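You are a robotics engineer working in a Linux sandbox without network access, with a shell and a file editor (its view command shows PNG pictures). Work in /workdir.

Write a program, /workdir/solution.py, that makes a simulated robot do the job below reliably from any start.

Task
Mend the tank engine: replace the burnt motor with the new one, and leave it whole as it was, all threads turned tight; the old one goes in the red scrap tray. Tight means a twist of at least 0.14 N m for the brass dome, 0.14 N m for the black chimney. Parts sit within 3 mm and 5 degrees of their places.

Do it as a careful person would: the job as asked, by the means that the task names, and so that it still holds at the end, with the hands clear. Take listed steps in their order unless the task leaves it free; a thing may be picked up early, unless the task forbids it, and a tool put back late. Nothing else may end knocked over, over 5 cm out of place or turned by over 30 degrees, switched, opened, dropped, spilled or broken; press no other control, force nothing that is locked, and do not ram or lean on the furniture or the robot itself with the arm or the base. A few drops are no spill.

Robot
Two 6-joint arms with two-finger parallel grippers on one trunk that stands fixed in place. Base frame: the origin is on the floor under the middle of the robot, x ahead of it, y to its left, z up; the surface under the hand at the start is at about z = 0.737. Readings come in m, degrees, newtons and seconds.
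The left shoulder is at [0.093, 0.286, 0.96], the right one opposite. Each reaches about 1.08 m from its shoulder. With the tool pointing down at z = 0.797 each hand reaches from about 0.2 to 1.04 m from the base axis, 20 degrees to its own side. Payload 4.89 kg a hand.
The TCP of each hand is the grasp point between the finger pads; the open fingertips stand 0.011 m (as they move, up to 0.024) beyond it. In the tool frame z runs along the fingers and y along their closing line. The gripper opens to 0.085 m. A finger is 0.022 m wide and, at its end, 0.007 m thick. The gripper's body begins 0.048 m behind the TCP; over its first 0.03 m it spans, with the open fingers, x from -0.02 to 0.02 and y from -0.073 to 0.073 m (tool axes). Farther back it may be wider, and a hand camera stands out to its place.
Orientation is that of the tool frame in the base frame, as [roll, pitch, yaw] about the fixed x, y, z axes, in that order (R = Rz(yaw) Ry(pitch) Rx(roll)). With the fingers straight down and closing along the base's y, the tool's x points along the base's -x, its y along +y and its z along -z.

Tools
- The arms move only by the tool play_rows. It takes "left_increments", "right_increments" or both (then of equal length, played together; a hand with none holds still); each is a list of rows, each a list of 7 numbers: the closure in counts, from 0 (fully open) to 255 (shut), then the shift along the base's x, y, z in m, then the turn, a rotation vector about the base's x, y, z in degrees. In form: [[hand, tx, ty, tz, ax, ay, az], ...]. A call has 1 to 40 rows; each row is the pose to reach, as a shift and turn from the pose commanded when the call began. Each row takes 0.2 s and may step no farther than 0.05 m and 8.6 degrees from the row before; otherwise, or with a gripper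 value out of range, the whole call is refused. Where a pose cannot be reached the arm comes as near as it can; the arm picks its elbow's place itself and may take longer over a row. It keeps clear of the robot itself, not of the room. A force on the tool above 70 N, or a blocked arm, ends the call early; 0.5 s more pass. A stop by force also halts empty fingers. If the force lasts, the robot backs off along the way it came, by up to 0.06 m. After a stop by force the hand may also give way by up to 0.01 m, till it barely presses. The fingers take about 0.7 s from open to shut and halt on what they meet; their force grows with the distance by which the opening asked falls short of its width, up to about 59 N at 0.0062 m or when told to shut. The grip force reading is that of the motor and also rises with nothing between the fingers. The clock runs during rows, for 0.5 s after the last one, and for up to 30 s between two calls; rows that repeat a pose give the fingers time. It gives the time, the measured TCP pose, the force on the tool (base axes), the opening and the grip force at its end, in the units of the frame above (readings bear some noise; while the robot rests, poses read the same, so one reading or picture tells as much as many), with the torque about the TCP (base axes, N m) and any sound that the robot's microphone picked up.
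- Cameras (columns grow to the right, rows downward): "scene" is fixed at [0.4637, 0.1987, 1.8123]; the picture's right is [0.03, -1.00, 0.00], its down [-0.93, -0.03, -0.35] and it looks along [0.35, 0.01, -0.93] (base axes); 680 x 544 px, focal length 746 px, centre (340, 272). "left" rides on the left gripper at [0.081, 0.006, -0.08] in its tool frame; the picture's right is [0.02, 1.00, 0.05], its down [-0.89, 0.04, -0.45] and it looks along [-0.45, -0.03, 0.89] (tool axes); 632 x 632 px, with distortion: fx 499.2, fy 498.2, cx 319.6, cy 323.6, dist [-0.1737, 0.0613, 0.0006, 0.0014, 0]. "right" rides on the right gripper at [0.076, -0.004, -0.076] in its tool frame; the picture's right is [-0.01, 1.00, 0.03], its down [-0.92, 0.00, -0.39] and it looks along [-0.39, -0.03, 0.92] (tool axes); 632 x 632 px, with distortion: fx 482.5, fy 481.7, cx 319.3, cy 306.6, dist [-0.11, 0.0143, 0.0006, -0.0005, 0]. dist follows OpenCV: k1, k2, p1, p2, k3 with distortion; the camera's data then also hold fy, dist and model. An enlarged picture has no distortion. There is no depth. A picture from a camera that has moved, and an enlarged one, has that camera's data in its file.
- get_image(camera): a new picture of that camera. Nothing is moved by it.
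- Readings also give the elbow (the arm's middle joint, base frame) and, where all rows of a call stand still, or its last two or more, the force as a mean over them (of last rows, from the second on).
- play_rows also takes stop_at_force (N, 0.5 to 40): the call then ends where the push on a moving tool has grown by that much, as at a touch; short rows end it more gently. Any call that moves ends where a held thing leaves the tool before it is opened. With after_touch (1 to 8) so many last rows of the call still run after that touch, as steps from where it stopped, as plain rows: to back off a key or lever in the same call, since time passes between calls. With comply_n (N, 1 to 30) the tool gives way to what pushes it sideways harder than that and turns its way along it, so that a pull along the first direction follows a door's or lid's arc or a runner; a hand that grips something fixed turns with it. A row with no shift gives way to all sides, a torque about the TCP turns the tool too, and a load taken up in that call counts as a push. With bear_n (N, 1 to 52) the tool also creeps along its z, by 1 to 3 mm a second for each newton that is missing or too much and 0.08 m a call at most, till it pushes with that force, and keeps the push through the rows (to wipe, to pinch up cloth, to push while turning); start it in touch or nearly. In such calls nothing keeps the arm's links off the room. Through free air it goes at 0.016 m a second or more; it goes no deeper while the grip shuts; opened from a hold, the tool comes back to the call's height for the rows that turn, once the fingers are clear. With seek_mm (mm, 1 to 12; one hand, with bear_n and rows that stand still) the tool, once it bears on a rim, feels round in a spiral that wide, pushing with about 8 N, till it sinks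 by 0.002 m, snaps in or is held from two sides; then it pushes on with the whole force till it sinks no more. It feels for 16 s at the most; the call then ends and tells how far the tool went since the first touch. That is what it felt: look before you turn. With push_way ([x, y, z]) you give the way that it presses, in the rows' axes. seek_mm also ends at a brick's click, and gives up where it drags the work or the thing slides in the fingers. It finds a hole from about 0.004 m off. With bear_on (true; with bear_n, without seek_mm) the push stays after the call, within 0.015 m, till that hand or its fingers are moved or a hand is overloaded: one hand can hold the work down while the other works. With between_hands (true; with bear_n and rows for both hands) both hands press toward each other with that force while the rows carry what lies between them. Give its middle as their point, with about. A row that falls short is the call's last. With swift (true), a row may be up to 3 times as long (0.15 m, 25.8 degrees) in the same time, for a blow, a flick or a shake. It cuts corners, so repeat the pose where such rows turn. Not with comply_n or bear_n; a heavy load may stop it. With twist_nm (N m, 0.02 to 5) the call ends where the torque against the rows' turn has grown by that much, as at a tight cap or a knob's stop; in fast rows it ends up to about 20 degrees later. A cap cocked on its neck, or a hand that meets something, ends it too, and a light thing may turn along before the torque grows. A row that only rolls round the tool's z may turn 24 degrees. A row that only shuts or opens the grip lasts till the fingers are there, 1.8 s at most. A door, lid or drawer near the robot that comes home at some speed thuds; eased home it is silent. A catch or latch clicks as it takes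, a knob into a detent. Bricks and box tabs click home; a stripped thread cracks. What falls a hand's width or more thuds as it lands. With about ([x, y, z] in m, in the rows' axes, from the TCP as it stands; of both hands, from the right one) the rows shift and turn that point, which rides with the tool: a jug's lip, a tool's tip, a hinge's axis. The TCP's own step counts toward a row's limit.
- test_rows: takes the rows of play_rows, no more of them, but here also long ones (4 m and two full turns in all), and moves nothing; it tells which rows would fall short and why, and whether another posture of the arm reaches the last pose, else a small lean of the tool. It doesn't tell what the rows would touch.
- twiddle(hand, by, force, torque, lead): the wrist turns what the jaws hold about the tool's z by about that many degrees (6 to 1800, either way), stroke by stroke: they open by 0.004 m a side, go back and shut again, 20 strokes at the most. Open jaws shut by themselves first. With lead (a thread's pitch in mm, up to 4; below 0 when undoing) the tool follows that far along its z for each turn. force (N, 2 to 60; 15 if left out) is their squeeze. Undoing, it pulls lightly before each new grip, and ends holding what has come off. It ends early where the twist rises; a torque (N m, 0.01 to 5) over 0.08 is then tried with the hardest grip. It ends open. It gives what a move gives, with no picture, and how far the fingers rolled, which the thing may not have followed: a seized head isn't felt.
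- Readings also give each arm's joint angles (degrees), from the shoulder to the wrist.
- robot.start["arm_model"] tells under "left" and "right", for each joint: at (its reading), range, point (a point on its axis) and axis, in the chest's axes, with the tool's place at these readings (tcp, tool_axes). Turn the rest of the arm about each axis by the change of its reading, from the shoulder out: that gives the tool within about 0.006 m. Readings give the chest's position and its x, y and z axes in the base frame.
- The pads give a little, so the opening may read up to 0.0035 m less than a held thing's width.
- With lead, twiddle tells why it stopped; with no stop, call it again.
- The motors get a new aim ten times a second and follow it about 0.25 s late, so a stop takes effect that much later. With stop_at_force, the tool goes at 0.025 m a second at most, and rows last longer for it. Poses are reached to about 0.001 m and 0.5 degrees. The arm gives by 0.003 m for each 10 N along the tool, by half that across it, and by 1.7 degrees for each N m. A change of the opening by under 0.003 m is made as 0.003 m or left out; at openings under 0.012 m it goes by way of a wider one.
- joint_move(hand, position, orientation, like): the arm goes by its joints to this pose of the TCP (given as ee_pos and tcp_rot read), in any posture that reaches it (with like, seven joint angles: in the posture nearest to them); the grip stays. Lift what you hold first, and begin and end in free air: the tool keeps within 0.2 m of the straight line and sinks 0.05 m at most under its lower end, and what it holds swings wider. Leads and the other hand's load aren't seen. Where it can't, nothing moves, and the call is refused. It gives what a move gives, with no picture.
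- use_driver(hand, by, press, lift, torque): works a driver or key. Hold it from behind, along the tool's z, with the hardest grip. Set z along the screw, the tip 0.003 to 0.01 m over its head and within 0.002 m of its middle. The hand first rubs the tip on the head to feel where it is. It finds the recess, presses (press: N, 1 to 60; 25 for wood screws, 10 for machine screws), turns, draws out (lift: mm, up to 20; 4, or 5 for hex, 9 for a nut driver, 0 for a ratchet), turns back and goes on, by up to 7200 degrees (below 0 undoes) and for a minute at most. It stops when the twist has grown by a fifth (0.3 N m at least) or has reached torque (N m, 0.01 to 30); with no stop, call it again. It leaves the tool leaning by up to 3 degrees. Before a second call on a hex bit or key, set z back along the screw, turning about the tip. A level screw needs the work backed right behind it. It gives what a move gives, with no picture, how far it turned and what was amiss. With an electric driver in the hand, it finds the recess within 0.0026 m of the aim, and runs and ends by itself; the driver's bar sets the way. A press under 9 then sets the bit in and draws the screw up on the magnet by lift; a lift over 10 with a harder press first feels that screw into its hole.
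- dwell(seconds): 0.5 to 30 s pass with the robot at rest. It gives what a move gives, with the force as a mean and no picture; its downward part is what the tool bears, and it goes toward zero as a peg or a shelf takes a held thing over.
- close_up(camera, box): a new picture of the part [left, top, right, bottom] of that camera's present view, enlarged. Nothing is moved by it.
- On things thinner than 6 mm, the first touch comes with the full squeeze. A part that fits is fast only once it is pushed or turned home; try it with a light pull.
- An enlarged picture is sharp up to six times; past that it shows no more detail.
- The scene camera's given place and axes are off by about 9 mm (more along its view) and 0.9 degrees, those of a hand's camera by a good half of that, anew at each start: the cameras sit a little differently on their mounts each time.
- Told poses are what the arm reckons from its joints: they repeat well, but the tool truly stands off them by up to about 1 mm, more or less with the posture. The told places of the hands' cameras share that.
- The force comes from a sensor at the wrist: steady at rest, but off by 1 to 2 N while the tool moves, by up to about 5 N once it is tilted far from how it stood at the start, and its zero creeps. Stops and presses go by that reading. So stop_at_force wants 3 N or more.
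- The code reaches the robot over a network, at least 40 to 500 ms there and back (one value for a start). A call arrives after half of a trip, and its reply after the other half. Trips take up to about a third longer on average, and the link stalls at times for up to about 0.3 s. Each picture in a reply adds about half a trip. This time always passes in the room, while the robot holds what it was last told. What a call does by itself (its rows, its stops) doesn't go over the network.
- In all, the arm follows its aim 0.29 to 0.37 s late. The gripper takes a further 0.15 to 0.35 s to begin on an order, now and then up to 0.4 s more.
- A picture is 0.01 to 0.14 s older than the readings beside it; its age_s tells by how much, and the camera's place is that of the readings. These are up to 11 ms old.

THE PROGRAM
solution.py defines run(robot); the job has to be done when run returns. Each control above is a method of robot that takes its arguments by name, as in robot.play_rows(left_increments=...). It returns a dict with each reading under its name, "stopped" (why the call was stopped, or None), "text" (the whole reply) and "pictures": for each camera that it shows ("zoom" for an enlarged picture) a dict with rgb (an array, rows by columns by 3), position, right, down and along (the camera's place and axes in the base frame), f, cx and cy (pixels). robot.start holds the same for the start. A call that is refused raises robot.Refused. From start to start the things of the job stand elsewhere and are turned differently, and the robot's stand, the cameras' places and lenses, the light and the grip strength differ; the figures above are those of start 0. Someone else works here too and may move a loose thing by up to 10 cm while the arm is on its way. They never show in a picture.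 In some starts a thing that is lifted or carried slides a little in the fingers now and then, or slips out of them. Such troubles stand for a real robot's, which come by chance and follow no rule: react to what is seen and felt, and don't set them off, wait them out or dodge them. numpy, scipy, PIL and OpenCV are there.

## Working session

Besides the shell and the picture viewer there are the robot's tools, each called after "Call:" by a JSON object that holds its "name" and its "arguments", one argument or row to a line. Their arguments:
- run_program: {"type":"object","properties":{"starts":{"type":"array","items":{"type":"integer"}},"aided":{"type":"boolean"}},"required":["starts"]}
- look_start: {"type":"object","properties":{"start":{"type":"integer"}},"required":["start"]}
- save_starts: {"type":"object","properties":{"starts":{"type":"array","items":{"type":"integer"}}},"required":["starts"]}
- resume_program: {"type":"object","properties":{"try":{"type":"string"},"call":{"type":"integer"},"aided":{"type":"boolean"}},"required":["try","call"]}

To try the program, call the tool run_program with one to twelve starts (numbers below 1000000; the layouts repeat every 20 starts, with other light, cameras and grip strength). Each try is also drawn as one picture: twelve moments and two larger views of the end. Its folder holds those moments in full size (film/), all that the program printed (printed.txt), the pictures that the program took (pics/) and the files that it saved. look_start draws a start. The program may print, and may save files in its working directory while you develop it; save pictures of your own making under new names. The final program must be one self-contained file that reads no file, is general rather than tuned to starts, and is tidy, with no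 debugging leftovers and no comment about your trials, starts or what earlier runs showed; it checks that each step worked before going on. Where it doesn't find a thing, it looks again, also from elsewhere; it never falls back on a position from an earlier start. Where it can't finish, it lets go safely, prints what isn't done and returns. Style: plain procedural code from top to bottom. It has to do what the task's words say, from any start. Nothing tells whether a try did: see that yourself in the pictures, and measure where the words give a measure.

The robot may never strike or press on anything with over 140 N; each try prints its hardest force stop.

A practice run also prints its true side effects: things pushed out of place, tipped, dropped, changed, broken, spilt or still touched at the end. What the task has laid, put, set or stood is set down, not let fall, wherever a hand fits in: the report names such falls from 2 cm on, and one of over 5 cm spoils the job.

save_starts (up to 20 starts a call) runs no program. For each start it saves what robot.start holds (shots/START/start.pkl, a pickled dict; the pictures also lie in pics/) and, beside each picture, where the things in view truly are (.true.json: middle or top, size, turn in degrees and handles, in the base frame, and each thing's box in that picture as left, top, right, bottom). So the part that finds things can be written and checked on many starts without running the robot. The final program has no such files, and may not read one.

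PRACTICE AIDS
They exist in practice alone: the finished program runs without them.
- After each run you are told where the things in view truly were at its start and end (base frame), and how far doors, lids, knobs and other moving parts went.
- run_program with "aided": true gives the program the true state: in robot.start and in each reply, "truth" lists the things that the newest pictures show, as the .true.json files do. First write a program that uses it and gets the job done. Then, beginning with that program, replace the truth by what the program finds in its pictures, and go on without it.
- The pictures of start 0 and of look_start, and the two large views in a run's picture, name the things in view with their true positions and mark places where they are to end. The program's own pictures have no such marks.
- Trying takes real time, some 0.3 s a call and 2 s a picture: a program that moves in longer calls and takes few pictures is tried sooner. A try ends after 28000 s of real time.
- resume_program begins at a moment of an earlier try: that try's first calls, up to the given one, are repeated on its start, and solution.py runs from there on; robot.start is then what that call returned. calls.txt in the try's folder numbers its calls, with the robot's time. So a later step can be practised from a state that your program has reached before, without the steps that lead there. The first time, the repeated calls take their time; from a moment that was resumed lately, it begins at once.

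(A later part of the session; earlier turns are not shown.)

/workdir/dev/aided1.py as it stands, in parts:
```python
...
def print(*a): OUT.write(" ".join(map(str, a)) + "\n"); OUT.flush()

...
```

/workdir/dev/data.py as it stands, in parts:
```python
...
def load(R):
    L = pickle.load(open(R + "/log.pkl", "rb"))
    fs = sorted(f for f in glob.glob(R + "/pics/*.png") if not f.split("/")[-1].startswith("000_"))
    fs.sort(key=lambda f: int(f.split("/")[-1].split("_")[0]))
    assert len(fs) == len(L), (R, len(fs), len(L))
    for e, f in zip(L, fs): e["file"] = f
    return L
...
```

Call:
{"name": "run_program", "arguments": {
  "starts": [103,100,101,102,104,105,106,107,108,109,110,111]
}}

```text
start 103: the program ran to its end; ended at 881 s after 402 calls; force stops 0; side effects: none; picture: runs/022_start103/film.png
truly, at the start (base frame, m): new motor middle [0.712, -0.357, 0.77], turned 79.0 degrees; saddle tank boiler middle [0.767, -0.154, 0.832], turned -98.0 degrees; brass dome middle [0.771, -0.122, 0.868], turned -98.0 degrees; black chimney middle [0.76, -0.201, 0.874], turned 131.0 degrees; engine scrap top [0.88, 0.108, 0.764], turned 170.0 degrees
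truly, at the end (base frame, m): saddle tank boiler middle [0.766, -0.154, 0.832], turned -99.0 degrees; brass dome middle [0.771, -0.123, 0.868], turned 124.0 degrees; black chimney middle [0.759, -0.202, 0.874], turned 4.0 degrees; burnt motor middle [0.881, 0.107, 0.773], turned -99.0 degrees; engine scrap top [0.88, 0.108, 0.764], turned 170.0 degrees
The engine is mended, both nuts are tight and the burnt motor is in the scrap tray.

start 100: the program ran to its end; ended at 579 s after 299 calls; force stops 0; side effects: none; picture: runs/022_start100/film.png
truly, at the start (base frame, m): new motor middle [0.78, -0.102, 0.761], turned 21.0 degrees; saddle tank boiler middle [0.815, 0.176, 0.828], turned -75.0 degrees; brass dome middle [0.806, 0.209, 0.867], turned 55.0 degrees; black chimney middle [0.828, 0.126, 0.872], turned -75.0 degrees; engine scrap top [0.808, 0.504, 0.755], turned -125.0 degrees; red scrap tray middle [0.808, 0.504, 0.763], turned -125.0 degrees; tank engine chassis middle [0.808, 0.201, 0.816], turned -75.0 degrees
truly, at the end (base frame, m): saddle tank boiler middle [0.814, 0.175, 0.828], turned -75.0 degrees; brass dome middle [0.806, 0.208, 0.866], turned -115.0 degrees; black chimney middle [0.827, 0.126, 0.872], turned 83.0 degrees; burnt motor middle [0.808, 0.506, 0.765], turned -76.0 degrees; engine scrap top [0.808, 0.504, 0.755], turned -125.0 degrees
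The engine is mended, both nuts are tight and the burnt motor is in the scrap tray.

start 101: the program ran to its end; ended at 620 s after 311 calls; force stops 0; side effects: none; picture: runs/022_start101/film.png
truly, at the start (base frame, m): new motor middle [0.604, -0.366, 0.756], turned -135.0 degrees; saddle tank boiler middle [0.698, -0.129, 0.821], turned -93.0 degrees; brass dome middle [0.7, -0.096, 0.858], turned -93.0 degrees; black chimney middle [0.695, -0.178, 0.864], turned -164.0 degrees; engine scrap top [0.788, 0.162, 0.75], turned 56.0 degrees; tank engine chassis middle [0.7, -0.104, 0.81], turned -93.0 degrees; red scrap tray middle [0.788, 0.162, 0.758], turned 56.0 degrees; engine project board middle [0.719, -0.105, 0.762], turned -93.0 degrees
truly, at the end (base frame, m): saddle tank boiler middle [0.698, -0.131, 0.821], turned -94.0 degrees; brass dome middle [0.7, -0.097, 0.858], turned -56.0 degrees; black chimney middle [0.694, -0.179, 0.864], turned -84.0 degrees; burnt motor middle [0.789, 0.164, 0.76], turned -93.0 degrees; engine scrap top [0.788, 0.162, 0.75], turned 56.0 degrees
The engine is mended, both nuts are tight and the burnt motor is in the scrap tray.

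start 102: the program ran to its end; ended at 753 s after 348 calls; force stops 0; side effects: none; picture: runs/022_start102/film.png
truly, at the start (base frame, m): new motor middle [0.709, -0.339, 0.759], turned -97.0 degrees; saddle tank boiler middle [0.832, -0.158, 0.824], turned -101.0 degrees; brass dome middle [0.839, -0.126, 0.861], turned -101.0 degrees; black chimney middle [0.823, -0.206, 0.867], turned 48.0 degrees; engine scrap top [0.951, 0.123, 0.753], turned -57.0 degrees; tank engine chassis middle [0.837, -0.133, 0.813], turned -101.0 degrees
truly, at the end (base frame, m): new motor middle [0.832, -0.162, 0.808], turned -102.0 degrees; brass clamp bar middle [0.831, -0.165, 0.824], turned 78.0 degrees; saddle tank boiler middle [0.832, -0.157, 0.824], turned -101.0 degrees; brass dome middle [0.839, -0.125, 0.861], turned -102.0 degrees; black chimney middle [0.822, -0.205, 0.867], turned 94.0 degrees; burnt motor middle [0.95, 0.124, 0.763], turned -146.0 degrees; engine scrap top [0.951, 0.123, 0.753], turned -57.0 degrees
The engine is mended, both nuts are tight and the burnt motor is in the scrap tray.

start 104: the program ran to its end; ended at 559 s after 303 calls; force stops 0; side effects: none; picture: runs/022_start104/film.png
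truly, at the start (base frame, m): new motor middle [0.728, -0.212, 0.758], turned 121.0 degrees; saddle tank boiler middle [0.754, -0.012, 0.823], turned -91.0 degrees; brass dome middle [0.754, 0.021, 0.86], turned -91.0 degrees; black chimney middle [0.753, -0.062, 0.866], turned -91.0 degrees; engine scrap top [0.839, 0.289, 0.751], turned -89.0 degrees; tank engine chassis middle [0.754, 0.013, 0.812], turned -91.0 degrees; red scrap tray middle [0.839, 0.289, 0.759], turned -89.0 degrees
truly, at the end (base frame, m): saddle tank boiler middle [0.754, -0.014, 0.823], turned -91.0 degrees; brass dome middle [0.754, 0.019, 0.86], turned 31.0 degrees; black chimney middle [0.753, -0.064, 0.866], turned 42.0 degrees; burnt motor middle [0.841, 0.29, 0.761], turned -90.0 degrees; engine scrap top [0.839, 0.289, 0.751], turned -89.0 degrees
The engine is mended, both nuts are tight and the burnt motor is in the scrap tray.

start 105: the program ran to its end; ended at 651 s after 337 calls; force stops 0; side effects: none; picture: runs/022_start105/film.png
truly, at the start (base frame, m): new motor middle [0.723, -0.447, 0.77], turned 51.0 degrees; saddle tank boiler middle [0.774, -0.253, 0.836], turned -105.0 degrees; brass dome middle [0.782, -0.22, 0.874], turned -34.0 degrees; black chimney middle [0.761, -0.302, 0.88], turned -105.0 degrees; engine scrap top [0.91, 0.009, 0.763], turned -69.0 degrees; tank engine chassis middle [0.78, -0.228, 0.824], turned -105.0 degrees
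truly, at the end (base frame, m): saddle tank boiler middle [0.773, -0.253, 0.836], turned -105.0 degrees; brass dome middle [0.782, -0.22, 0.874], turned 3.0 degrees; black chimney middle [0.76, -0.301, 0.88], turned -62.0 degrees; burnt motor middle [0.911, 0.006, 0.774], turned -105.0 degrees; engine scrap top [0.91, 0.009, 0.763], turned -69.0 degrees
The engine is mended, both nuts are tight and the burnt motor is in the scrap tray.

start 106: the program ran to its end; ended at 551 s after 299 calls; force stops 0; side effects: none; picture: runs/022_start106/film.png
truly, at the start (base frame, m): new motor middle [0.738, -0.229, 0.77], turned -12.0 degrees; saddle tank boiler middle [0.757, 0.027, 0.836], turned -77.0 degrees; brass dome middle [0.749, 0.059, 0.873], turned -77.0 degrees; black chimney middle [0.768, -0.022, 0.88], turned 173.0 degrees; engine scrap top [0.763, 0.33, 0.764], turned 127.0 degrees; red scrap tray middle [0.763, 0.33, 0.771], turned 127.0 degrees; tank engine chassis middle [0.751, 0.052, 0.824], turned -77.0 degrees
truly, at the end (base frame, m): saddle tank boiler middle [0.757, 0.026, 0.835], turned -77.0 degrees; brass dome middle [0.749, 0.059, 0.873], turned -143.0 degrees; black chimney middle [0.767, -0.022, 0.879], turned 113.0 degrees; burnt motor middle [0.764, 0.33, 0.774], turned -77.0 degrees; engine scrap top [0.763, 0.33, 0.764], turned 127.0 degrees
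The engine is mended, both nuts are tight and the burnt motor is in the scrap tray.

start 107: the program ran to its end; ended at 584 s after 303 calls; force stops 0; side effects: none; picture: runs/022_start107/film.png
truly, at the start (base frame, m): new motor middle [0.711, -0.123, 0.767], turned 150.0 degrees; saddle tank boiler middle [0.745, 0.11, 0.834], turned -81.0 degrees; brass dome middle [0.74, 0.144, 0.874], turned -139.0 degrees; black chimney middle [0.753, 0.06, 0.879], turned -81.0 degrees; engine scrap top [0.804, 0.409, 0.761], turned -159.0 degrees; tank engine chassis middle [0.741, 0.136, 0.823], turned -81.0 degrees; engine project board middle [0.761, 0.139, 0.773], turned -81.0 degrees; red scrap tray middle [0.804, 0.409, 0.768], turned -159.0 degrees
truly, at the end (base frame, m): saddle tank boiler middle [0.745, 0.109, 0.834], turned -82.0 degrees; brass dome middle [0.74, 0.144, 0.873], turned 165.0 degrees; black chimney middle [0.752, 0.059, 0.879], turned -171.0 degrees; burnt motor middle [0.803, 0.41, 0.771], turned -81.0 degrees; engine scrap top [0.804, 0.409, 0.761], turned -159.0 degrees
The engine is mended, both nuts are tight and the burnt motor is in the scrap tray.

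start 108: the program ran to its end; ended at 670 s after 334 calls; force stops 0; side effects: none; picture: runs/022_start108/film.png
truly, at the start (base frame, m): new motor middle [0.659, -0.067, 0.754], turned -112.0 degrees; saddle tank boiler middle [0.72, 0.143, 0.819], turned -82.0 degrees; brass dome middle [0.716, 0.176, 0.857], turned 175.0 degrees; black chimney middle [0.727, 0.094, 0.862], turned -82.0 degrees; engine scrap top [0.76, 0.445, 0.748], turned -32.0 degrees; tank engine chassis middle [0.717, 0.168, 0.808], turned -82.0 degrees
truly, at the end (base frame, m): saddle tank boiler middle [0.72, 0.142, 0.819], turned -83.0 degrees; brass dome middle [0.716, 0.175, 0.856], turned 20.0 degrees; black chimney middle [0.726, 0.093, 0.862], turned 88.0 degrees; burnt motor middle [0.76, 0.446, 0.758], turned -82.0 degrees; engine scrap top [0.76, 0.445, 0.748], turned -32.0 degrees
The engine is mended, both nuts are tight and the burnt motor is in the scrap tray.

start 109: the program ran to its end; ended at 641 s after 314 calls; force stops 0; side effects: none; picture: runs/022_start109/film.png
truly, at the start (base frame, m): new motor middle [0.732, -0.118, 0.763], turned 4.0 degrees; saddle tank boiler middle [0.738, 0.171, 0.827], turned -81.0 degrees; brass dome middle [0.733, 0.203, 0.864], turned -81.0 degrees; black chimney middle [0.746, 0.122, 0.87], turned -81.0 degrees; engine scrap top [0.775, 0.446, 0.757], turned -85.0 degrees; tank engine chassis middle [0.734, 0.196, 0.816], turned -81.0 degrees; red scrap tray middle [0.775, 0.446, 0.764], turned -85.0 degrees; engine project board middle [0.753, 0.199, 0.768], turned -81.0 degrees
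truly, at the end (base frame, m): saddle tank boiler middle [0.738, 0.17, 0.827], turned -81.0 degrees; brass dome middle [0.733, 0.203, 0.864], turned -128.0 degrees; black chimney middle [0.745, 0.122, 0.87], turned -122.0 degrees; burnt motor middle [0.776, 0.446, 0.767], turned -81.0 degrees; engine scrap top [0.775, 0.446, 0.757], turned -85.0 degrees
The engine is mended, both nuts are tight and the burnt motor is in the scrap tray.

start 110: the program ran to its end; ended at 735 s after 353 calls; force stops 0; side effects: none; picture: runs/022_start110/film.png
truly, at the start (base frame, m): new motor middle [0.774, -0.083, 0.757], turned 135.0 degrees; saddle tank boiler middle [0.759, 0.19, 0.821], turned -76.0 degrees; brass dome middle [0.751, 0.222, 0.858], turned 23.0 degrees; black chimney middle [0.771, 0.143, 0.864], turned -119.0 degrees; engine scrap top [0.752, 0.485, 0.751], turned 169.0 degrees; tank engine chassis middle [0.753, 0.214, 0.81], turned -76.0 degrees; red scrap tray middle [0.752, 0.485, 0.759], turned 169.0 degrees
truly, at the end (base frame, m): saddle tank boiler middle [0.758, 0.191, 0.821], turned -77.0 degrees; brass dome middle [0.751, 0.223, 0.858], turned -91.0 degrees; black chimney middle [0.77, 0.144, 0.863], turned 171.0 degrees; burnt motor middle [0.75, 0.486, 0.761], turned -76.0 degrees; engine scrap top [0.752, 0.486, 0.751], turned 169.0 degrees
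The engine is mended, both nuts are tight and the burnt motor is in the scrap tray.

start 111: the program ran to its end; ended at 705 s after 336 calls; force stops 0; side effects: none; picture: runs/022_start111/film.png
truly, at the start (base frame, m): new motor middle [0.539, -0.388, 0.764], turned -147.0 degrees; saddle tank boiler middle [0.705, -0.18, 0.832], turned -98.0 degrees; brass dome middle [0.709, -0.148, 0.869], turned 32.0 degrees; black chimney middle [0.698, -0.229, 0.875], turned -98.0 degrees; engine scrap top [0.802, 0.076, 0.763], turned 6.0 degrees; tank engine chassis middle [0.708, -0.156, 0.821], turned -98.0 degrees; red scrap tray middle [0.802, 0.076, 0.771], turned 6.0 degrees
truly, at the end (base frame, m): brass clamp bar middle [0.704, -0.187, 0.833], turned 82.0 degrees; saddle tank boiler middle [0.704, -0.179, 0.832], turned -98.0 degrees; brass dome middle [0.709, -0.147, 0.869], turned 137.0 degrees; black chimney middle [0.698, -0.227, 0.875], turned -32.0 degrees; burnt motor middle [0.803, 0.078, 0.773], turned -98.0 degrees; engine scrap top [0.802, 0.076, 0.763], turned 6.0 degrees
The engine is mended, both nuts are tight and the burnt motor is in the scrap tray.
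```

```bash
cd /workdir && python dev/summ.py 022 12 | cut -c1-220; grep -h tighten runs/022_start103/out.txt
```

```text
022_start100 579.3 twist 0.43 0.35 seat 0.6 0.2 0.3 0.4 0.5  
022_start101 619.6 twist 0.34 0.39 seat 0.7 0.4 0.3 0.8 slid boile>eng
022_start102 752.7 twist 0.32 0.25 seat 0.4 0.2 0.7 0.5 0.6 slid bar>eng
      436.6 FOUND bar (-253.6 -253.4 -65.4 179.4 t2.5) 10s m0.95
      bar>eng 436.6 take False
022_start103 881.0 twist 0.21 0.22 seat 0.5 0.4 0.5 0.4 1.2  
      30.0 FOUND engine (769.0 -161.4 798.4 -98.2 t0.1) 22s m0.93
      boile>ben 272.8 TEXT right {'stop_at_force': 7} [ 0.2 0.8 -0.3] stopped in row 13 (right hand): the held thing left the tool; the commanded pose is now the measured one
      278.1 FOUND boiler (2.9 0.4 10.7 -0.4 t0.4) 5s m0.98
      boile>ben 278.1 take False
      426.8 FOUND burnt motor (-299.6 -51.2 -49.2 -1.8 t0.8) 6s m0.98
      burnt>tra 426.8 take False
      715.3 tighten False [0.17 0.18 0.18 0.19 0.19 0.19 0.2 0.21 0.23]
022_start104 559.0 twist 0.25 0.25 seat 0.7 0.6 0.7 0.1 1.6  
022_start105 650.6 twist 0.34 0.27 seat 0.5 0.1 0.7 0.3 1.0 slid new m>eng
022_start106 550.9 twist 0.21 0.25 seat 1.1 1.3 1.0 0.2 1.2  
022_start107 583.8 twist 0.39 0.27 seat 0.7 0.5 0.7 0.1 0.9  
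022_start108 670.4 twist 0.32 0.3 seat 0.7 0.8 0.5 0.2 0.5  
      new m>eng 338.3 v35 engine match 0.79 d (0.1 0.1 0.2 0.0 t0.0)
      dome>eng 454.3 v58 engine match 0.77 d (-0.1 -0.2 -0.0 -0.1 t0.1)
      chimn>eng 569.7 v67 engine match 0.78 d (-0.2 -0.2 0.1 0.1 t0.0)
022_start109 640.8 twist 0.33 0.29 seat 0.7 1.1 0.9 0.3 0.5  
022_start110 735.2 twist 0.33 0.28 seat 0.7 0.8 0.1 1.3 slid boile>eng
      dome>ben 126.6 TEXT left {'stop_at_force': 7} [-0.1 0.7 0.1] stopped in row 3 (left hand): the held thing left the tool; the commanded pose is now the measured one
      133.6 FOUND dome (-40.8 0.3 53.8 -89.7 t0.2) 7s m0.94
      dome>ben 133.6 take False
      boile>ben 360.3 v34 boiler match 0.72 d (-4.1 0.1 -5.7 -0.0 t2.5)
022_start111 705.2 twist 0.32 0.23 seat 0.8 303.9 0.9 0.6 0.9  
      chimn>ben 140.2 v20 engine match 0.76 d (-0.2 -0.2 -0.3 -0.1 t0.1)
      new m>eng 317.0 v34 new motor match 0.95 d (-0.1 1.5 0.6 0.2 t7.2)
      bar>eng 360.4 TEXT right {} [0.1 0.5 0.2] heard: thud / stopped in row 5 (right hand): the held thing left the tool; the commanded pose is now the measured one
      369.3 FOUND bar (-180.8 -230.0 -61.1 -124.6 t0.1) 9s m0.99
      bar>eng 394.7 v46 bar match 0.93 d (-2.2 -0.3 -4.5 0.0 t3.0)
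      bar>eng 413.1 v49 bar match 0.94 d (2.4 -0.9 4.5 0.2 t3.1) HELD
      dome>eng 477.8 v58 engine match 0.78 d (-0.3 0.3 0.3 -0.1 t0.1)
      chimn>eng 698.7 v71 engine match 0.76 d (-0.1 0.8 0.1 0.4 t0.2)
 715.3   tighten False [0.17 0.18 0.18 0.19 0.19 0.19 0.2  0.21 0.23]
 736.2   tighten True [0.18 0.18 0.19 0.19 0.19 0.2  0.2  0.21 0.23]
 872.5   tighten True [0.1  0.1  0.16 0.18 0.18 0.2  0.22 0.23 0.24]
```

View /workdir/runs/022_start102/film.png

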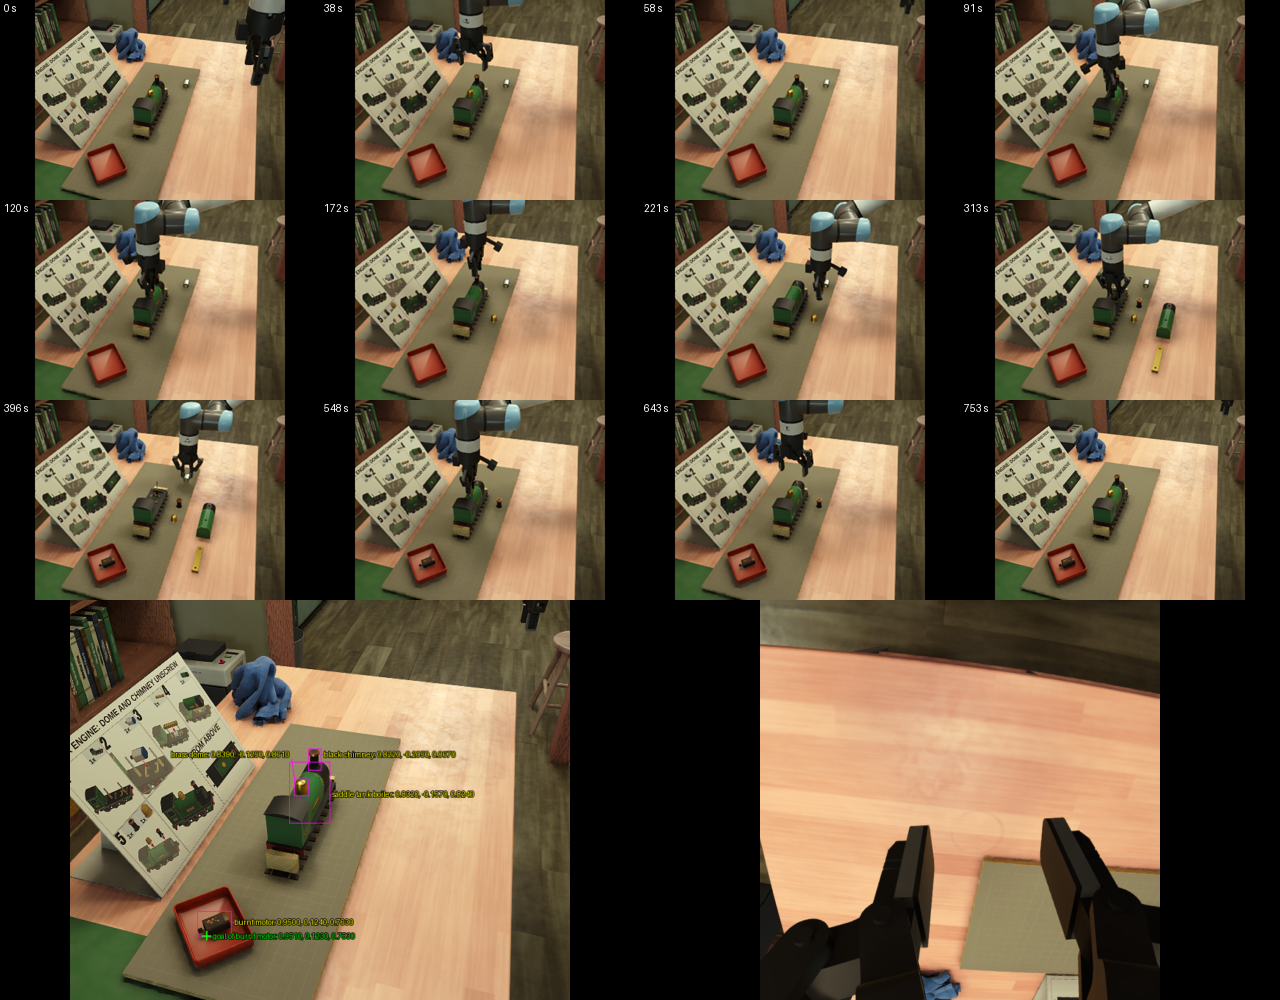

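```bash
cd /workdir && grep -n '"bar"' dev/clean.py; grep -n "def bar" -A16 dev/e_models.py; grep -l "clamp bar" shots/*/pics/*.true.json start0/pics/* 2>/dev/null | head; python - <<'E'
import pickle,glob
seen=set()
for d in sorted(glob.glob('/workdir/runs/0*')):
    try: C=pickle.load(open(d+'/calls.pkl','rb'))
    except Exception: continue
    for c in C:
        t=c.get('truth')
        if t and 'clamp' in str(t) and d not in seen:
            seen.add(d); print(d[-14:], str(t)[:900])
E
```

```text
38:GOOD_MATCH = {"engine": 0.67, "tray": 0.74, "dome": 0.62, "chimney": 0.62, "boiler": 0.63, "bar": 0.78,
440:          "boiler": boiler_model(), "bar": bar_model(), "burnt motor": motor_model("brown", "brown"),
442:NUTS, LONG_PARTS, MOTORS = ("dome", "chimney"), ("boiler", "bar"), ("burnt motor", "new motor")
449:         "bar": {"seat": (0, 0, 20.7), "height": 9.5, "width": 21.3, "way": [(0, 0, 46)]},
455:              "boiler": (2.8, 23.4, 62, 62.7), "bar": (4, 5.8, 90, 11.7)}
456:SETTLES = {"boiler": 22, "bar": 50}  # a roll from which the part sinks back onto its underside
909:    yaws = np.arange(0, 180 if name in ("bar", "tray") else 360, 7.5)
1120:        yaws = (0, 60, -60) if name in NUTS else (0, 180) if name == "bar" else (0,)
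1418:    ahead = abs(miss[0, 0]) if name == "bar" else miss[0, 0]
1467:STEPS = [("dome", "bench"), ("chimney", "bench"), ("boiler", "bench"), ("bar", "bench"),
1469:         ("bar", "engine"), ("boiler", "engine"), ("dome", "engine"), ("chimney", "engine")]
66:def bar_model():
67-    return shape([grid((-53.5, 53.5), (-10.65, 10.65), (0, 11.65))],
68-                 [rectangle(-53.5, 53.5, 10.65, 11.65), ring(3.2, 11.65, -STUD, 16), ring(3.2, 11.65, STUD, 16)],
69-                 [("brass", across([(-5, 11.7), (5, 11.7), (-10.7, 6), (10.7, 6), (0, -0.1)], -30, -10, 10, 30))])
70-
71-
72-def motor_model(cap_colour, can_colour):
73-    section = rounded(25.3, 20.45, 4.95)
74-    pinion = [(y, z + 10.2) for y, z, _ in ring(4, 0, count=12)]
75-    spots = [(-12.7, 10), (-6, 20.5), (0, 20.5), (6, 20.5), (12.7, 10), (0, -0.1)]
76-    return shape([across(section, -19.35, 19.35), across(pinion, -30.6, -22.9)],
77-                 [across(section, x) for x in (-19.35, 12.7, 19.35)],
78-                 [(cap_colour, across(spots, 16)), (can_colour, across(spots, -16, -12, 6, 10))])
79-
80-
81-def chassis_model():
82-    roof = [(35.75 * t, 73 - 8.5 * t * t) for t in np.linspace(-1, 1, 9)]
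ns/010_start10 [{'name': 'new motor', 'centre': [0.774, -0.083, 0.757], 'size': [0.049, 0.025, 0.02], 'yaw': 135.0, 'tilt': 0, 'foot_top_z': [0.747, 0.767]}, {'name': 'brass clamp bar', 'centre': [0.761, 0.182, 0.821], 'size': [0.104, 0.021, 0.011], 'yaw': -76.0, 'tilt': 0, 'foot_top_z': [0.815, 0.827]}, {'name': 'saddle tank boiler', 'centre': [0.759, 0.19, 0.821], 'size': [0.147, 0.049, 0.051], 'yaw': -76.0, 'tilt': 0, 'foot_top_z': [0.795, 0.846]}, {'name': 'brass dome', 'centre': [0.665, 0.199, 0.768], 'size': [0.026, 0.026, 0.023], 'yaw': 75.0, 'tilt': 0, 'foot_top_z': [0.756, 0.779]}, {'name': 'black chimney', 'centre': [0.771, 0.142, 0.864], 'size': [0.024, 0.024, 0.034], 'yaw': -119.0, 'tilt': 0, 'foot_top_z': [0.847, 0.881]}, {'name': 'engine scrap', 'top': [0.752, 0.485, 0.751], 'size': [0.117, 0.088], 'yaw': 169.0}, {'name': 'tank engine chassis', 'centre': [0.753, 0.214, 0.81], 'size': [0.2
ns/010_start11 [{'name': 'new motor', 'centre': [0.539, -0.387, 0.764], 'size': [0.049, 0.025, 0.02], 'yaw': -146.0, 'tilt': 22, 'foot_top_z': [0.745, 0.782]}, {'name': 'brass clamp bar', 'centre': [0.703, -0.189, 0.833], 'size': [0.104, 0.021, 0.011], 'yaw': -98.0, 'tilt': 0, 'foot_top_z': [0.827, 0.838]}, {'name': 'saddle tank boiler', 'centre': [0.704, -0.181, 0.832], 'size': [0.146, 0.049, 0.051], 'yaw': -98.0, 'tilt': 0, 'foot_top_z': [0.807, 0.858]}, {'name': 'brass dome', 'centre': [0.62, -0.136, 0.78], 'size': [0.025, 0.025, 0.023], 'yaw': 93.0, 'tilt': 0, 'foot_top_z': [0.769, 0.791]}, {'name': 'black chimney', 'centre': [0.698, -0.229, 0.875], 'size': [0.024, 0.024, 0.034], 'yaw': -98.0, 'tilt': 0, 'foot_top_z': [0.858, 0.892]}, {'name': 'engine scrap', 'top': [0.802, 0.076, 0.763], 'size': [0.117, 0.091], 'yaw': 6.0}, {'name': 'tank engine chassis', 'centre': [0.708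, -0.156, 0.821], 'size': 
ns/010_start15 [{'name': 'new motor', 'centre': [0.764, -0.048, 0.767], 'size': [0.048, 0.024, 0.019], 'yaw': 31.0, 'tilt': 0, 'foot_top_z': [0.757, 0.777]}, {'name': 'brass clamp bar', 'centre': [0.729, 0.164, 0.826], 'size': [0.102, 0.02, 0.011], 'yaw': -75.0, 'tilt': 1, 'foot_top_z': [0.82, 0.833]}, {'name': 'saddle tank boiler', 'centre': [0.727, 0.172, 0.826], 'size': [0.144, 0.048, 0.05], 'yaw': -75.0, 'tilt': 1, 'foot_top_z': [0.8, 0.852]}, {'name': 'brass dome', 'centre': [0.632, 0.179, 0.773], 'size': [0.025, 0.025, 0.022], 'yaw': -29.0, 'tilt': 0, 'foot_top_z': [0.762, 0.784]}, {'name': 'black chimney', 'centre': [0.739, 0.125, 0.868], 'size': [0.023, 0.023, 0.033], 'yaw': -147.0, 'tilt': 1, 'foot_top_z': [0.851, 0.885]}, {'name': 'engine scrap', 'top': [0.743, 0.454, 0.761], 'size': [0.115, 0.088], 'yaw': 22.0}, {'name': 'tank engine chassis', 'centre': [0.721, 0.196, 0.816], 'size': [0.219,
ns/010_start16 [{'name': 'new motor', 'centre': [0.674, -0.043, 0.748], 'size': [0.049, 0.025, 0.02], 'yaw': 84.0, 'tilt': 0, 'foot_top_z': [0.738, 0.758]}, {'name': 'brass clamp bar', 'centre': [0.797, 0.144, 0.827], 'size': [0.105, 0.021, 0.011], 'yaw': -81.0, 'tilt': 0, 'foot_top_z': [0.821, 0.832]}, {'name': 'saddle tank boiler', 'centre': [0.795, 0.152, 0.826], 'size': [0.148, 0.05, 0.052], 'yaw': -81.0, 'tilt': 0, 'foot_top_z': [0.801, 0.852]}, {'name': 'brass dome', 'centre': [0.702, 0.168, 0.774], 'size': [0.026, 0.026, 0.023], 'yaw': -74.0, 'tilt': 0, 'foot_top_z': [0.762, 0.785]}, {'name': 'black chimney', 'centre': [0.804, 0.104, 0.87], 'size': [0.024, 0.024, 0.034], 'yaw': -143.0, 'tilt': 0, 'foot_top_z': [0.853, 0.887]}, {'name': 'engine scrap', 'top': [0.822, 0.46, 0.756], 'size': [0.117, 0.089], 'yaw': -112.0}, {'name': 'tank engine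 chassis', 'centre': [0.791, 0.177, 0.815], 'size': [0.2
ns/010_start17 [{'name': 'new motor', 'centre': [0.714, -0.464, 0.77], 'size': [0.051, 0.026, 0.021], 'yaw': -160.0, 'tilt': 0, 'foot_top_z': [0.759, 0.78]}, {'name': 'brass clamp bar', 'centre': [0.766, -0.303, 0.837], 'size': [0.108, 0.022, 0.012], 'yaw': -101.0, 'tilt': 0, 'foot_top_z': [0.831, 0.843]}, {'name': 'saddle tank boiler', 'centre': [0.768, -0.295, 0.836], 'size': [0.153, 0.051, 0.053], 'yaw': -101.0, 'tilt': 0, 'foot_top_z': [0.81, 0.863]}, {'name': 'brass dome', 'centre': [0.684, -0.247, 0.783], 'size': [0.027, 0.027, 0.024], 'yaw': 55.0, 'tilt': 1, 'foot_top_z': [0.771, 0.795]}, {'name': 'black chimney', 'centre': [0.758, -0.345, 0.881], 'size': [0.025, 0.025, 0.035], 'yaw': -40.0, 'tilt': 0, 'foot_top_z': [0.863, 0.898]}, {'name': 'engine scrap', 'top': [0.907, -0.015, 0.763], 'size': [0.117, 0.094], 'yaw': -55.0}, {'name': 'tank engine chassis', 'centre': [0.773, -0.269, 0.825], 'siz
ns/010_start19 [{'name': 'new motor', 'centre': [0.706, -0.184, 0.752], 'size': [0.048, 0.024, 0.02], 'yaw': -3.0, 'tilt': 0, 'foot_top_z': [0.742, 0.762]}, {'name': 'brass clamp bar', 'centre': [0.853, 0.017, 0.828], 'size': [0.102, 0.02, 0.011], 'yaw': -87.0, 'tilt': 0, 'foot_top_z': [0.823, 0.834]}, {'name': 'saddle tank boiler', 'centre': [0.852, 0.024, 0.828], 'size': [0.144, 0.048, 0.05], 'yaw': -87.0, 'tilt': 0, 'foot_top_z': [0.803, 0.853]}, {'name': 'brass dome', 'centre': [0.761, 0.052, 0.776], 'size': [0.025, 0.025, 0.022], 'yaw': -117.0, 'tilt': 0, 'foot_top_z': [0.765, 0.787]}, {'name': 'black chimney', 'centre': [0.854, -0.023, 0.87], 'size': [0.023, 0.023, 0.033], 'yaw': -87.0, 'tilt': 0, 'foot_top_z': [0.853, 0.886]}, {'name': 'engine scrap', 'top': [0.9, 0.318, 0.759], 'size': [0.116, 0.09], 'yaw': -94.0},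 {'name': 'tank engine chassis', 'centre': [0.851, 0.049, 0.817], 'size': [0.219,
uns/010_start2 [{'name': 'new motor', 'centre': [0.709, -0.339, 0.759], 'size': [0.049, 0.025, 0.02], 'yaw': -97.0, 'tilt': 0, 'foot_top_z': [0.749, 0.769]}, {'name': 'brass clamp bar', 'centre': [0.831, -0.166, 0.824], 'size': [0.105, 0.021, 0.011], 'yaw': -101.0, 'tilt': 0, 'foot_top_z': [0.819, 0.83]}, {'name': 'saddle tank boiler', 'centre': [0.833, -0.158, 0.824], 'size': [0.148, 0.05, 0.052], 'yaw': -101.0, 'tilt': 0, 'foot_top_z': [0.798, 0.85]}, {'name': 'brass dome', 'centre': [0.75, -0.11, 0.771], 'size': [0.026, 0.026, 0.023], 'yaw': -89.0, 'tilt': 0, 'foot_top_z': [0.76, 0.783]}, {'name': 'black chimney', 'centre': [0.824, -0.206, 0.867], 'size': [0.024, 0.024, 0.034], 'yaw': 48.0, 'tilt': 0, 'foot_top_z': [0.85, 0.884]}, {'name': 'engine scrap', 'top': [0.951, 0.123, 0.753], 'size': [0.119, 0.09], 'yaw': -57.0}, {'name': 'tank engine chassis', 'centre': [0.838, -0.133, 0.813], 'size': [0.2
uns/010_start3 [{'name': 'brass clamp bar', 'centre': [0.765, -0.162, 0.832], 'size': [0.102, 0.02, 0.011], 'yaw': -98.0, 'tilt': 0, 'foot_top_z': [0.827, 0.838]}, {'name': 'saddle tank boiler', 'centre': [0.767, -0.154, 0.832], 'size': [0.144, 0.048, 0.05], 'yaw': -98.0, 'tilt': 0, 'foot_top_z': [0.807, 0.857]}, {'name': 'brass dome', 'centre': [0.683, -0.11, 0.78], 'size': [0.025, 0.025, 0.022], 'yaw': -82.0, 'tilt': 0, 'foot_top_z': [0.769, 0.791]}, {'name': 'black chimney', 'centre': [0.76, -0.201, 0.874], 'size': [0.023, 0.023, 0.033], 'yaw': 131.0, 'tilt': 0, 'foot_top_z': [0.858, 0.891]}, {'name': 'engine scrap', 'top': [0.88, 0.108, 0.764], 'size': [0.117, 0.091], 'yaw': 170.0}, {'name': 'tank engine chassis', 'centre': [0.77, -0.13, 0.821], 'size': [0.219, 0.069, 0.11], 'yaw': -98.0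, 'tilt': 0, 'foot_top_z': [0.766, 0.876]}, {'name': 'engine project board', 'centre': [0.788, -0.132, 0.775], 's
uns/010_start4 [{'name': 'brass clamp bar', 'centre': [0.754, -0.02, 0.823], 'size': [0.106, 0.021, 0.012], 'yaw': -91.0, 'tilt': 0, 'foot_top_z': [0.817, 0.829]}, {'name': 'saddle tank boiler', 'centre': [0.754, -0.012, 0.823], 'size': [0.15, 0.05, 0.052], 'yaw': -91.0, 'tilt': 0, 'foot_top_z': [0.797, 0.849]}, {'name': 'brass dome', 'centre': [0.665, 0.022, 0.771], 'size': [0.026, 0.026, 0.023], 'yaw': -79.0, 'tilt': 0, 'foot_top_z': [0.759, 0.783]}, {'name': 'black chimney', 'centre': [0.753, -0.062, 0.866], 'size': [0.024, 0.024, 0.035], 'yaw': -91.0, 'tilt': 0, 'foot_top_z': [0.849, 0.884]}, {'name': 'engine scrap', 'top': [0.839, 0.289, 0.751], 'size': [0.118, 0.092], 'yaw': -89.0}, {'name': 'tank engine chassis', 'centre': [0.754, 0.014, 0.812], 'size': [0.228, 0.071, 0.115], 'yaw': -91.0, 'tilt': 0, 'foot_top_z': [0.754, 0.869]}, {'name': 'engine project board', 'centre': [0.774, 0.013, 0.763],
uns/010_start5 [{'name': 'new motor', 'centre': [0.723, -0.447, 0.77], 'size': [0.05, 0.025, 0.021], 'yaw': 51.0, 'tilt': 0, 'foot_top_z': [0.759, 0.78]}, {'name': 'brass clamp bar', 'centre': [0.771, -0.26, 0.836], 'size': [0.108, 0.022, 0.012], 'yaw': -105.0, 'tilt': 0, 'foot_top_z': [0.83, 0.842]}, {'name': 'saddle tank boiler', 'centre': [0.774, -0.252, 0.836], 'size': [0.152, 0.051, 0.053], 'yaw': -105.0, 'tilt': 0, 'foot_top_z': [0.809, 0.862]}, {'name': 'brass dome', 'centre': [0.695, -0.198, 0.782], 'size': [0.026, 0.026, 0.023], 'yaw': -17.0, 'tilt': 0, 'foot_top_z': [0.77, 0.794]}, {'name': 'black chimney', 'centre': [0.761, -0.301, 0.88], 'size': [0.024, 0.024, 0.035], 'yaw': -105.0, 'tilt': 0, 'foot_top_z': [0.862, 0.897]}, {'name': 'engine scrap',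 'top': [0.91, 0.009, 0.763], 'size': [0.119, 0.09], 'yaw': -69.0}, {'name': 'tank engine chassis', 'centre': [0.78, -0.227, 0.824], 'size': [0.2
uns/010_start6 [{'name': 'new motor', 'centre': [0.738, -0.229, 0.77], 'size': [0.05, 0.025, 0.02], 'yaw': -12.0, 'tilt': 0, 'foot_top_z': [0.76, 0.78]}, {'name': 'brass clamp bar', 'centre': [0.759, 0.018, 0.836], 'size': [0.107, 0.021, 0.012], 'yaw': -77.0, 'tilt': 0, 'foot_top_z': [0.83, 0.842]}, {'name': 'saddle tank boiler', 'centre': [0.757, 0.026, 0.836], 'size': [0.151, 0.051, 0.052], 'yaw': -77.0, 'tilt': 0, 'foot_top_z': [0.809, 0.862]}, {'name': 'brass dome', 'centre': [0.663, 0.037, 0.783], 'size': [0.026, 0.026, 0.023], 'yaw': 34.0, 'tilt': 0, 'foot_top_z': [0.771, 0.795]}, {'name': 'black chimney', 'centre': [0.768, -0.023, 0.88], 'size': [0.024, 0.024, 0.035], 'yaw': 173.0, 'tilt': 0, 'foot_top_z': [0.862, 0.897]}, {'name': 'engine scrap', 'top': [0.763, 0.33, 0.764], 'size': [0.123, 0.094], 'yaw': 127.0}, {'name': 'tank engine chassis', 'centre': [0.751, 0.051, 0.824], 'size': [0.229, 0
uns/010_start9 [{'name': 'new motor', 'centre': [0.732, -0.118, 0.763], 'size': [0.049, 0.025, 0.02], 'yaw': 4.0, 'tilt': 0, 'foot_top_z': [0.753, 0.773]}, {'name': 'brass clamp bar', 'centre': [0.74, 0.163, 0.827], 'size': [0.105, 0.021, 0.011], 'yaw': -81.0, 'tilt': 0, 'foot_top_z': [0.822, 0.833]}, {'name': 'saddle tank boiler', 'centre': [0.738, 0.171, 0.827], 'size': [0.148, 0.05, 0.051], 'yaw': -81.0, 'tilt': 0, 'foot_top_z': [0.801, 0.853]}, {'name': 'brass dome', 'centre': [0.644, 0.187, 0.775], 'size': [0.026, 0.026, 0.023], 'yaw': -30.0, 'tilt': 0, 'foot_top_z': [0.763, 0.786]}, {'name': 'black chimney', 'centre': [0.746, 0.122, 0.87], 'size': [0.024, 0.024, 0.034], 'yaw': -81.0, 'tilt': 0, 'foot_top_z': [0.853, 0.887]},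 {'name': 'engine scrap', 'top': [0.775, 0.446, 0.757], 'size': [0.117, 0.093], 'yaw': -85.0}, {'name': 'tank engine chassis', 'centre': [0.734, 0.195, 0.816], 'size': [0.225,
```

```bash
cd /workdir && cat dev/i_plan.py
```

```text
# ---------------------------------------------------------------- choosing grips and spots

def outline(name, pose):
    return carry(pose @ scaled(state["scale"]), MODELS[name]["points"])


def pinches(name):
    """Where the jaws can close on a part: (frame whose y is the closing line, width), in mm."""
    height = PARTS[name]["height"]
    for yaw in (0, 180, 45, -45, 90, -90) if name in NUTS else (0, 180):
        yield frame(height * UP, yaw), PARTS[name]["width"]
    for side in (1, -1):
        if name in SIDE_PINCH:
            y, z, roll, width = SIDE_PINCH[name]
            for yaw in (0, 180):
                yield frame([0, -side * y, z], roll=side * roll) @ frame(yaw=yaw), width
        else:
            yield frame([-5.5, 0, height], side * 90), 50


def grasps(name):
    """The tool's poses in a part's frame with the widths gripped, the straight ones first."""
    for pitch in (0, 15, -15, 35, -35, 55, -55, 90, -90, 125, -125, 145, -145):
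        for pinch, width in pinches(name):
            pinch[:3, 3] *= state["scale"] / 1000
            tips = hand_down(UP * (fingertip(width * state["scale"]) - 7) / 1000, 0)
            yield pinch @ frame(pitch=pitch) @ tips, width * state["scale"] / 1000


def just_off(name, wrist):
    """The tool's pose drawn back along the fingers till they are off the part."""
    return wrist @ frame([0, 0, -0.04 if name == "boiler" else -0.028])


def stand_off(hand, name, wrist):
    """The tool's pose drawn back till the camera sees all of the part."""
    return within_reach(hand, just_off(name, wrist) @ frame([0, 0, -0.036]))


def grips(name, leeway):
    """All ways to hold a part."""
    first = nearest_hand(places["engine"][:2, 3])
    return [{"name": name, "hand": hand, "grasp": grasp, "width": width, **leeway,
             "points": carry(scaled(), hand_points(1000 * (width + leeway["gap"])))}
            for grasp, width in grasps(name) for hand in (first, other(first))]


def arm_is_clear(hand, pose, margin):
    """Whether the joints behind a leaning hand keep this margin (mm) from the table and all on it."""
    undersides = arm_pose(hand, joints_for(hand, pose))[2][3:5] - UP * (45 + margin) / 1000
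    return undersides[:, 2].min() > places["bench"][2, 3] - 0.04 and is_clear(undersides, 45 + margin)


def workable(grip, pose, anchor=None):
    """Whether the hand can have this grip on a part at this pose, and come and go."""
    hand, name, wrist = grip["hand"], grip["name"], pose @ grip["grasp"]
    upward, lean, rise = UP, 65, 0.04
    if on_engine(name, pose):
        upward, lean, rise = pose[:3, 2], 14, PARTS[name]["way"][-1][2] / 1000 + 0.008

    def is_free(tool_pose):
        return is_clear(carry(tool_pose, grip["points"]), grip["margin"], name, "tray" if anchor == "tray" else name)

    return (angle_between(wrist[:3, 2], -upward) < lean - grip["spare"] / 4
            and carry(wrist, grip["points"])[:, 2].min() > outline(name, pose)[:, 2].min() - grip["depth"]
            and is_free(wrist) and is_free(just_off(name, wrist))
            and can_reach(hand, wrist, just_off(name, wrist), moved(wrist, rise * UP), spare=grip["spare"])
            and is_free(stand_off(hand, name, wrist)) and arm_is_clear(hand, wrist, 2 * grip["margin"]))


def serves(grip, options):
    return any(workable(grip, places[anchor] @ pose, anchor) for anchor, pose in options)


def free_spots(name, roll=0):
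    """Poses on the board and the table in front of the engine at which a part can wait."""
    if name in LONG_PARTS:
        spots = np.vstack([grid((-10, -200, 180), [y], [-63]) for y in (-215, -305)])
    else:
        xs = (-42, 45, -130, 135, -215, 220)
        spots = np.vstack([grid(xs, [-92], [-50]), grid(xs, (-180, -260), [-63])])
    hand = nearest_hand(places["tray" if name == "burnt motor" else "engine"][:2, 3])
    rise = 0.006 * (roll % 90 != 0) - outline(name, frame(roll=roll))[:, 2].min()
    options = []
    for spot in carry(scaled(state["scale"]), spots):
        if can_reach(hand, places["bench"] @ hand_down(spot + 0.1 * UP, -90)):
            for yaw in heading(seat(name)) + np.array([0, -90, 90, 180]):
                pose = frame(spot + rise * UP, yaw, roll=roll)
                if is_clear(bulk(name, places["bench"] @ pose), 35, name):
                    options.append(("bench", pose))
    return options


def final_poses(name, anchor):
    if anchor == "bench":
        return free_spots(name)
    if anchor == "aside":
        return [spot for spot in free_spots(name) if length((places["bench"] @ spot[1] - places[name])[:2, 3]) > 0.17]
    if anchor == "engine":
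        yaws = (0, 60, -60) if name in NUTS else (0, 180) if name == "bar" else (0,)
        return [(anchor, seat(name) @ frame(yaw=yaw)) for yaw in yaws]
    yaws = heading(places["bench"]) - heading(places["tray"]) + np.array([0, -45, 45, -90, 90, -135, 135, 180])
    return [(anchor, frame(0.004 * UP, yaw) @ frame([0.005, 0, 0])) for yaw in yaws]


def goals(name, anchor):
    """Lists of (anchor, pose in its frame): a part's goal, then spots ever more new grips away from it.

    A small part may be laid on its side on the way. A long one that has fallen on its side is
    set down tilted so far that it settles upright.
    """
    options = final_poses(name, anchor)
    yield options
    spots = free_spots(name)
    if name not in LONG_PARTS:
        spots += free_spots(name, 90)[:32] + free_spots(name, -90)[:32]
    for _ in range(3):
        onward = [grip for grip in grips(name, ROOMY) if serves(grip, options)]
        leads = [any(serves(grip, [spot]) for grip in onward) for spot in spots]
        options = [spot for spot, lead in zip(spots, leads) if lead]
        spots = [spot for spot, lead in zip(spots, leads) if not lead]
        yield options
    yield spots
    if name in LONG_PARTS:
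        yield free_spots(name, SETTLES[name]) + free_spots(name, -SETTLES[name])


def choose_grip(name, anchor):
    """A grip that can take a part from where it is to its goal, or else nearer to it; None if none can."""
    for leeway in (ROOMY, CRAMPED):
        possible = [grip for grip in grips(name, leeway) if workable(grip, places[name])]
        for options in goals(name, anchor) if possible else []:
            for grip in possible:
                if serves(grip, options):
                    return {**grip, **UNDER_WAY}
    return None


def choose_drag(name):
    """How shut fingertips can draw a part to open ground: (grip, shift); None if they cannot."""
    pose, points = places[name], carry(scaled(), hand_points(0))
    top = np.r_[bulk(name, pose).mean(0)[:2], outline(name, pose)[:, 2].max()]
    for reach, lean, way in grid((0.04, 0.08), (0, 20, 40), (-90, -45, -135, 0, 180, 45, 135, 90)):
        along = frame(top, heading(places["bench"]) + way)
        stages = [moved(pose, share * reach * along[:3, 0] + 0.004 * UP) for share in (0, 0.35, 0.7, 1)]
        if all(is_clear(bulk(name, stage), margin, name) for stage, margin in zip(stages[1:], (0, 0, 32))):
            for hand in HANDS:
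                for yaw in (0, 180):
                    wrist = along @ frame(pitch=lean) @ hand_down([-lean / 4000, 0, fingertip(0) / 1000], yaw)
                    grip = {"name": name, "hand": hand, "grasp": inverse(pose) @ wrist, "points": points, **CRAMPED}
                    if all(workable(grip, stage) for stage in stages):
                        return {**grip, **UNDER_WAY, "width": 0, "gap": 0}, reach * along[:3, 0]
    return None
```

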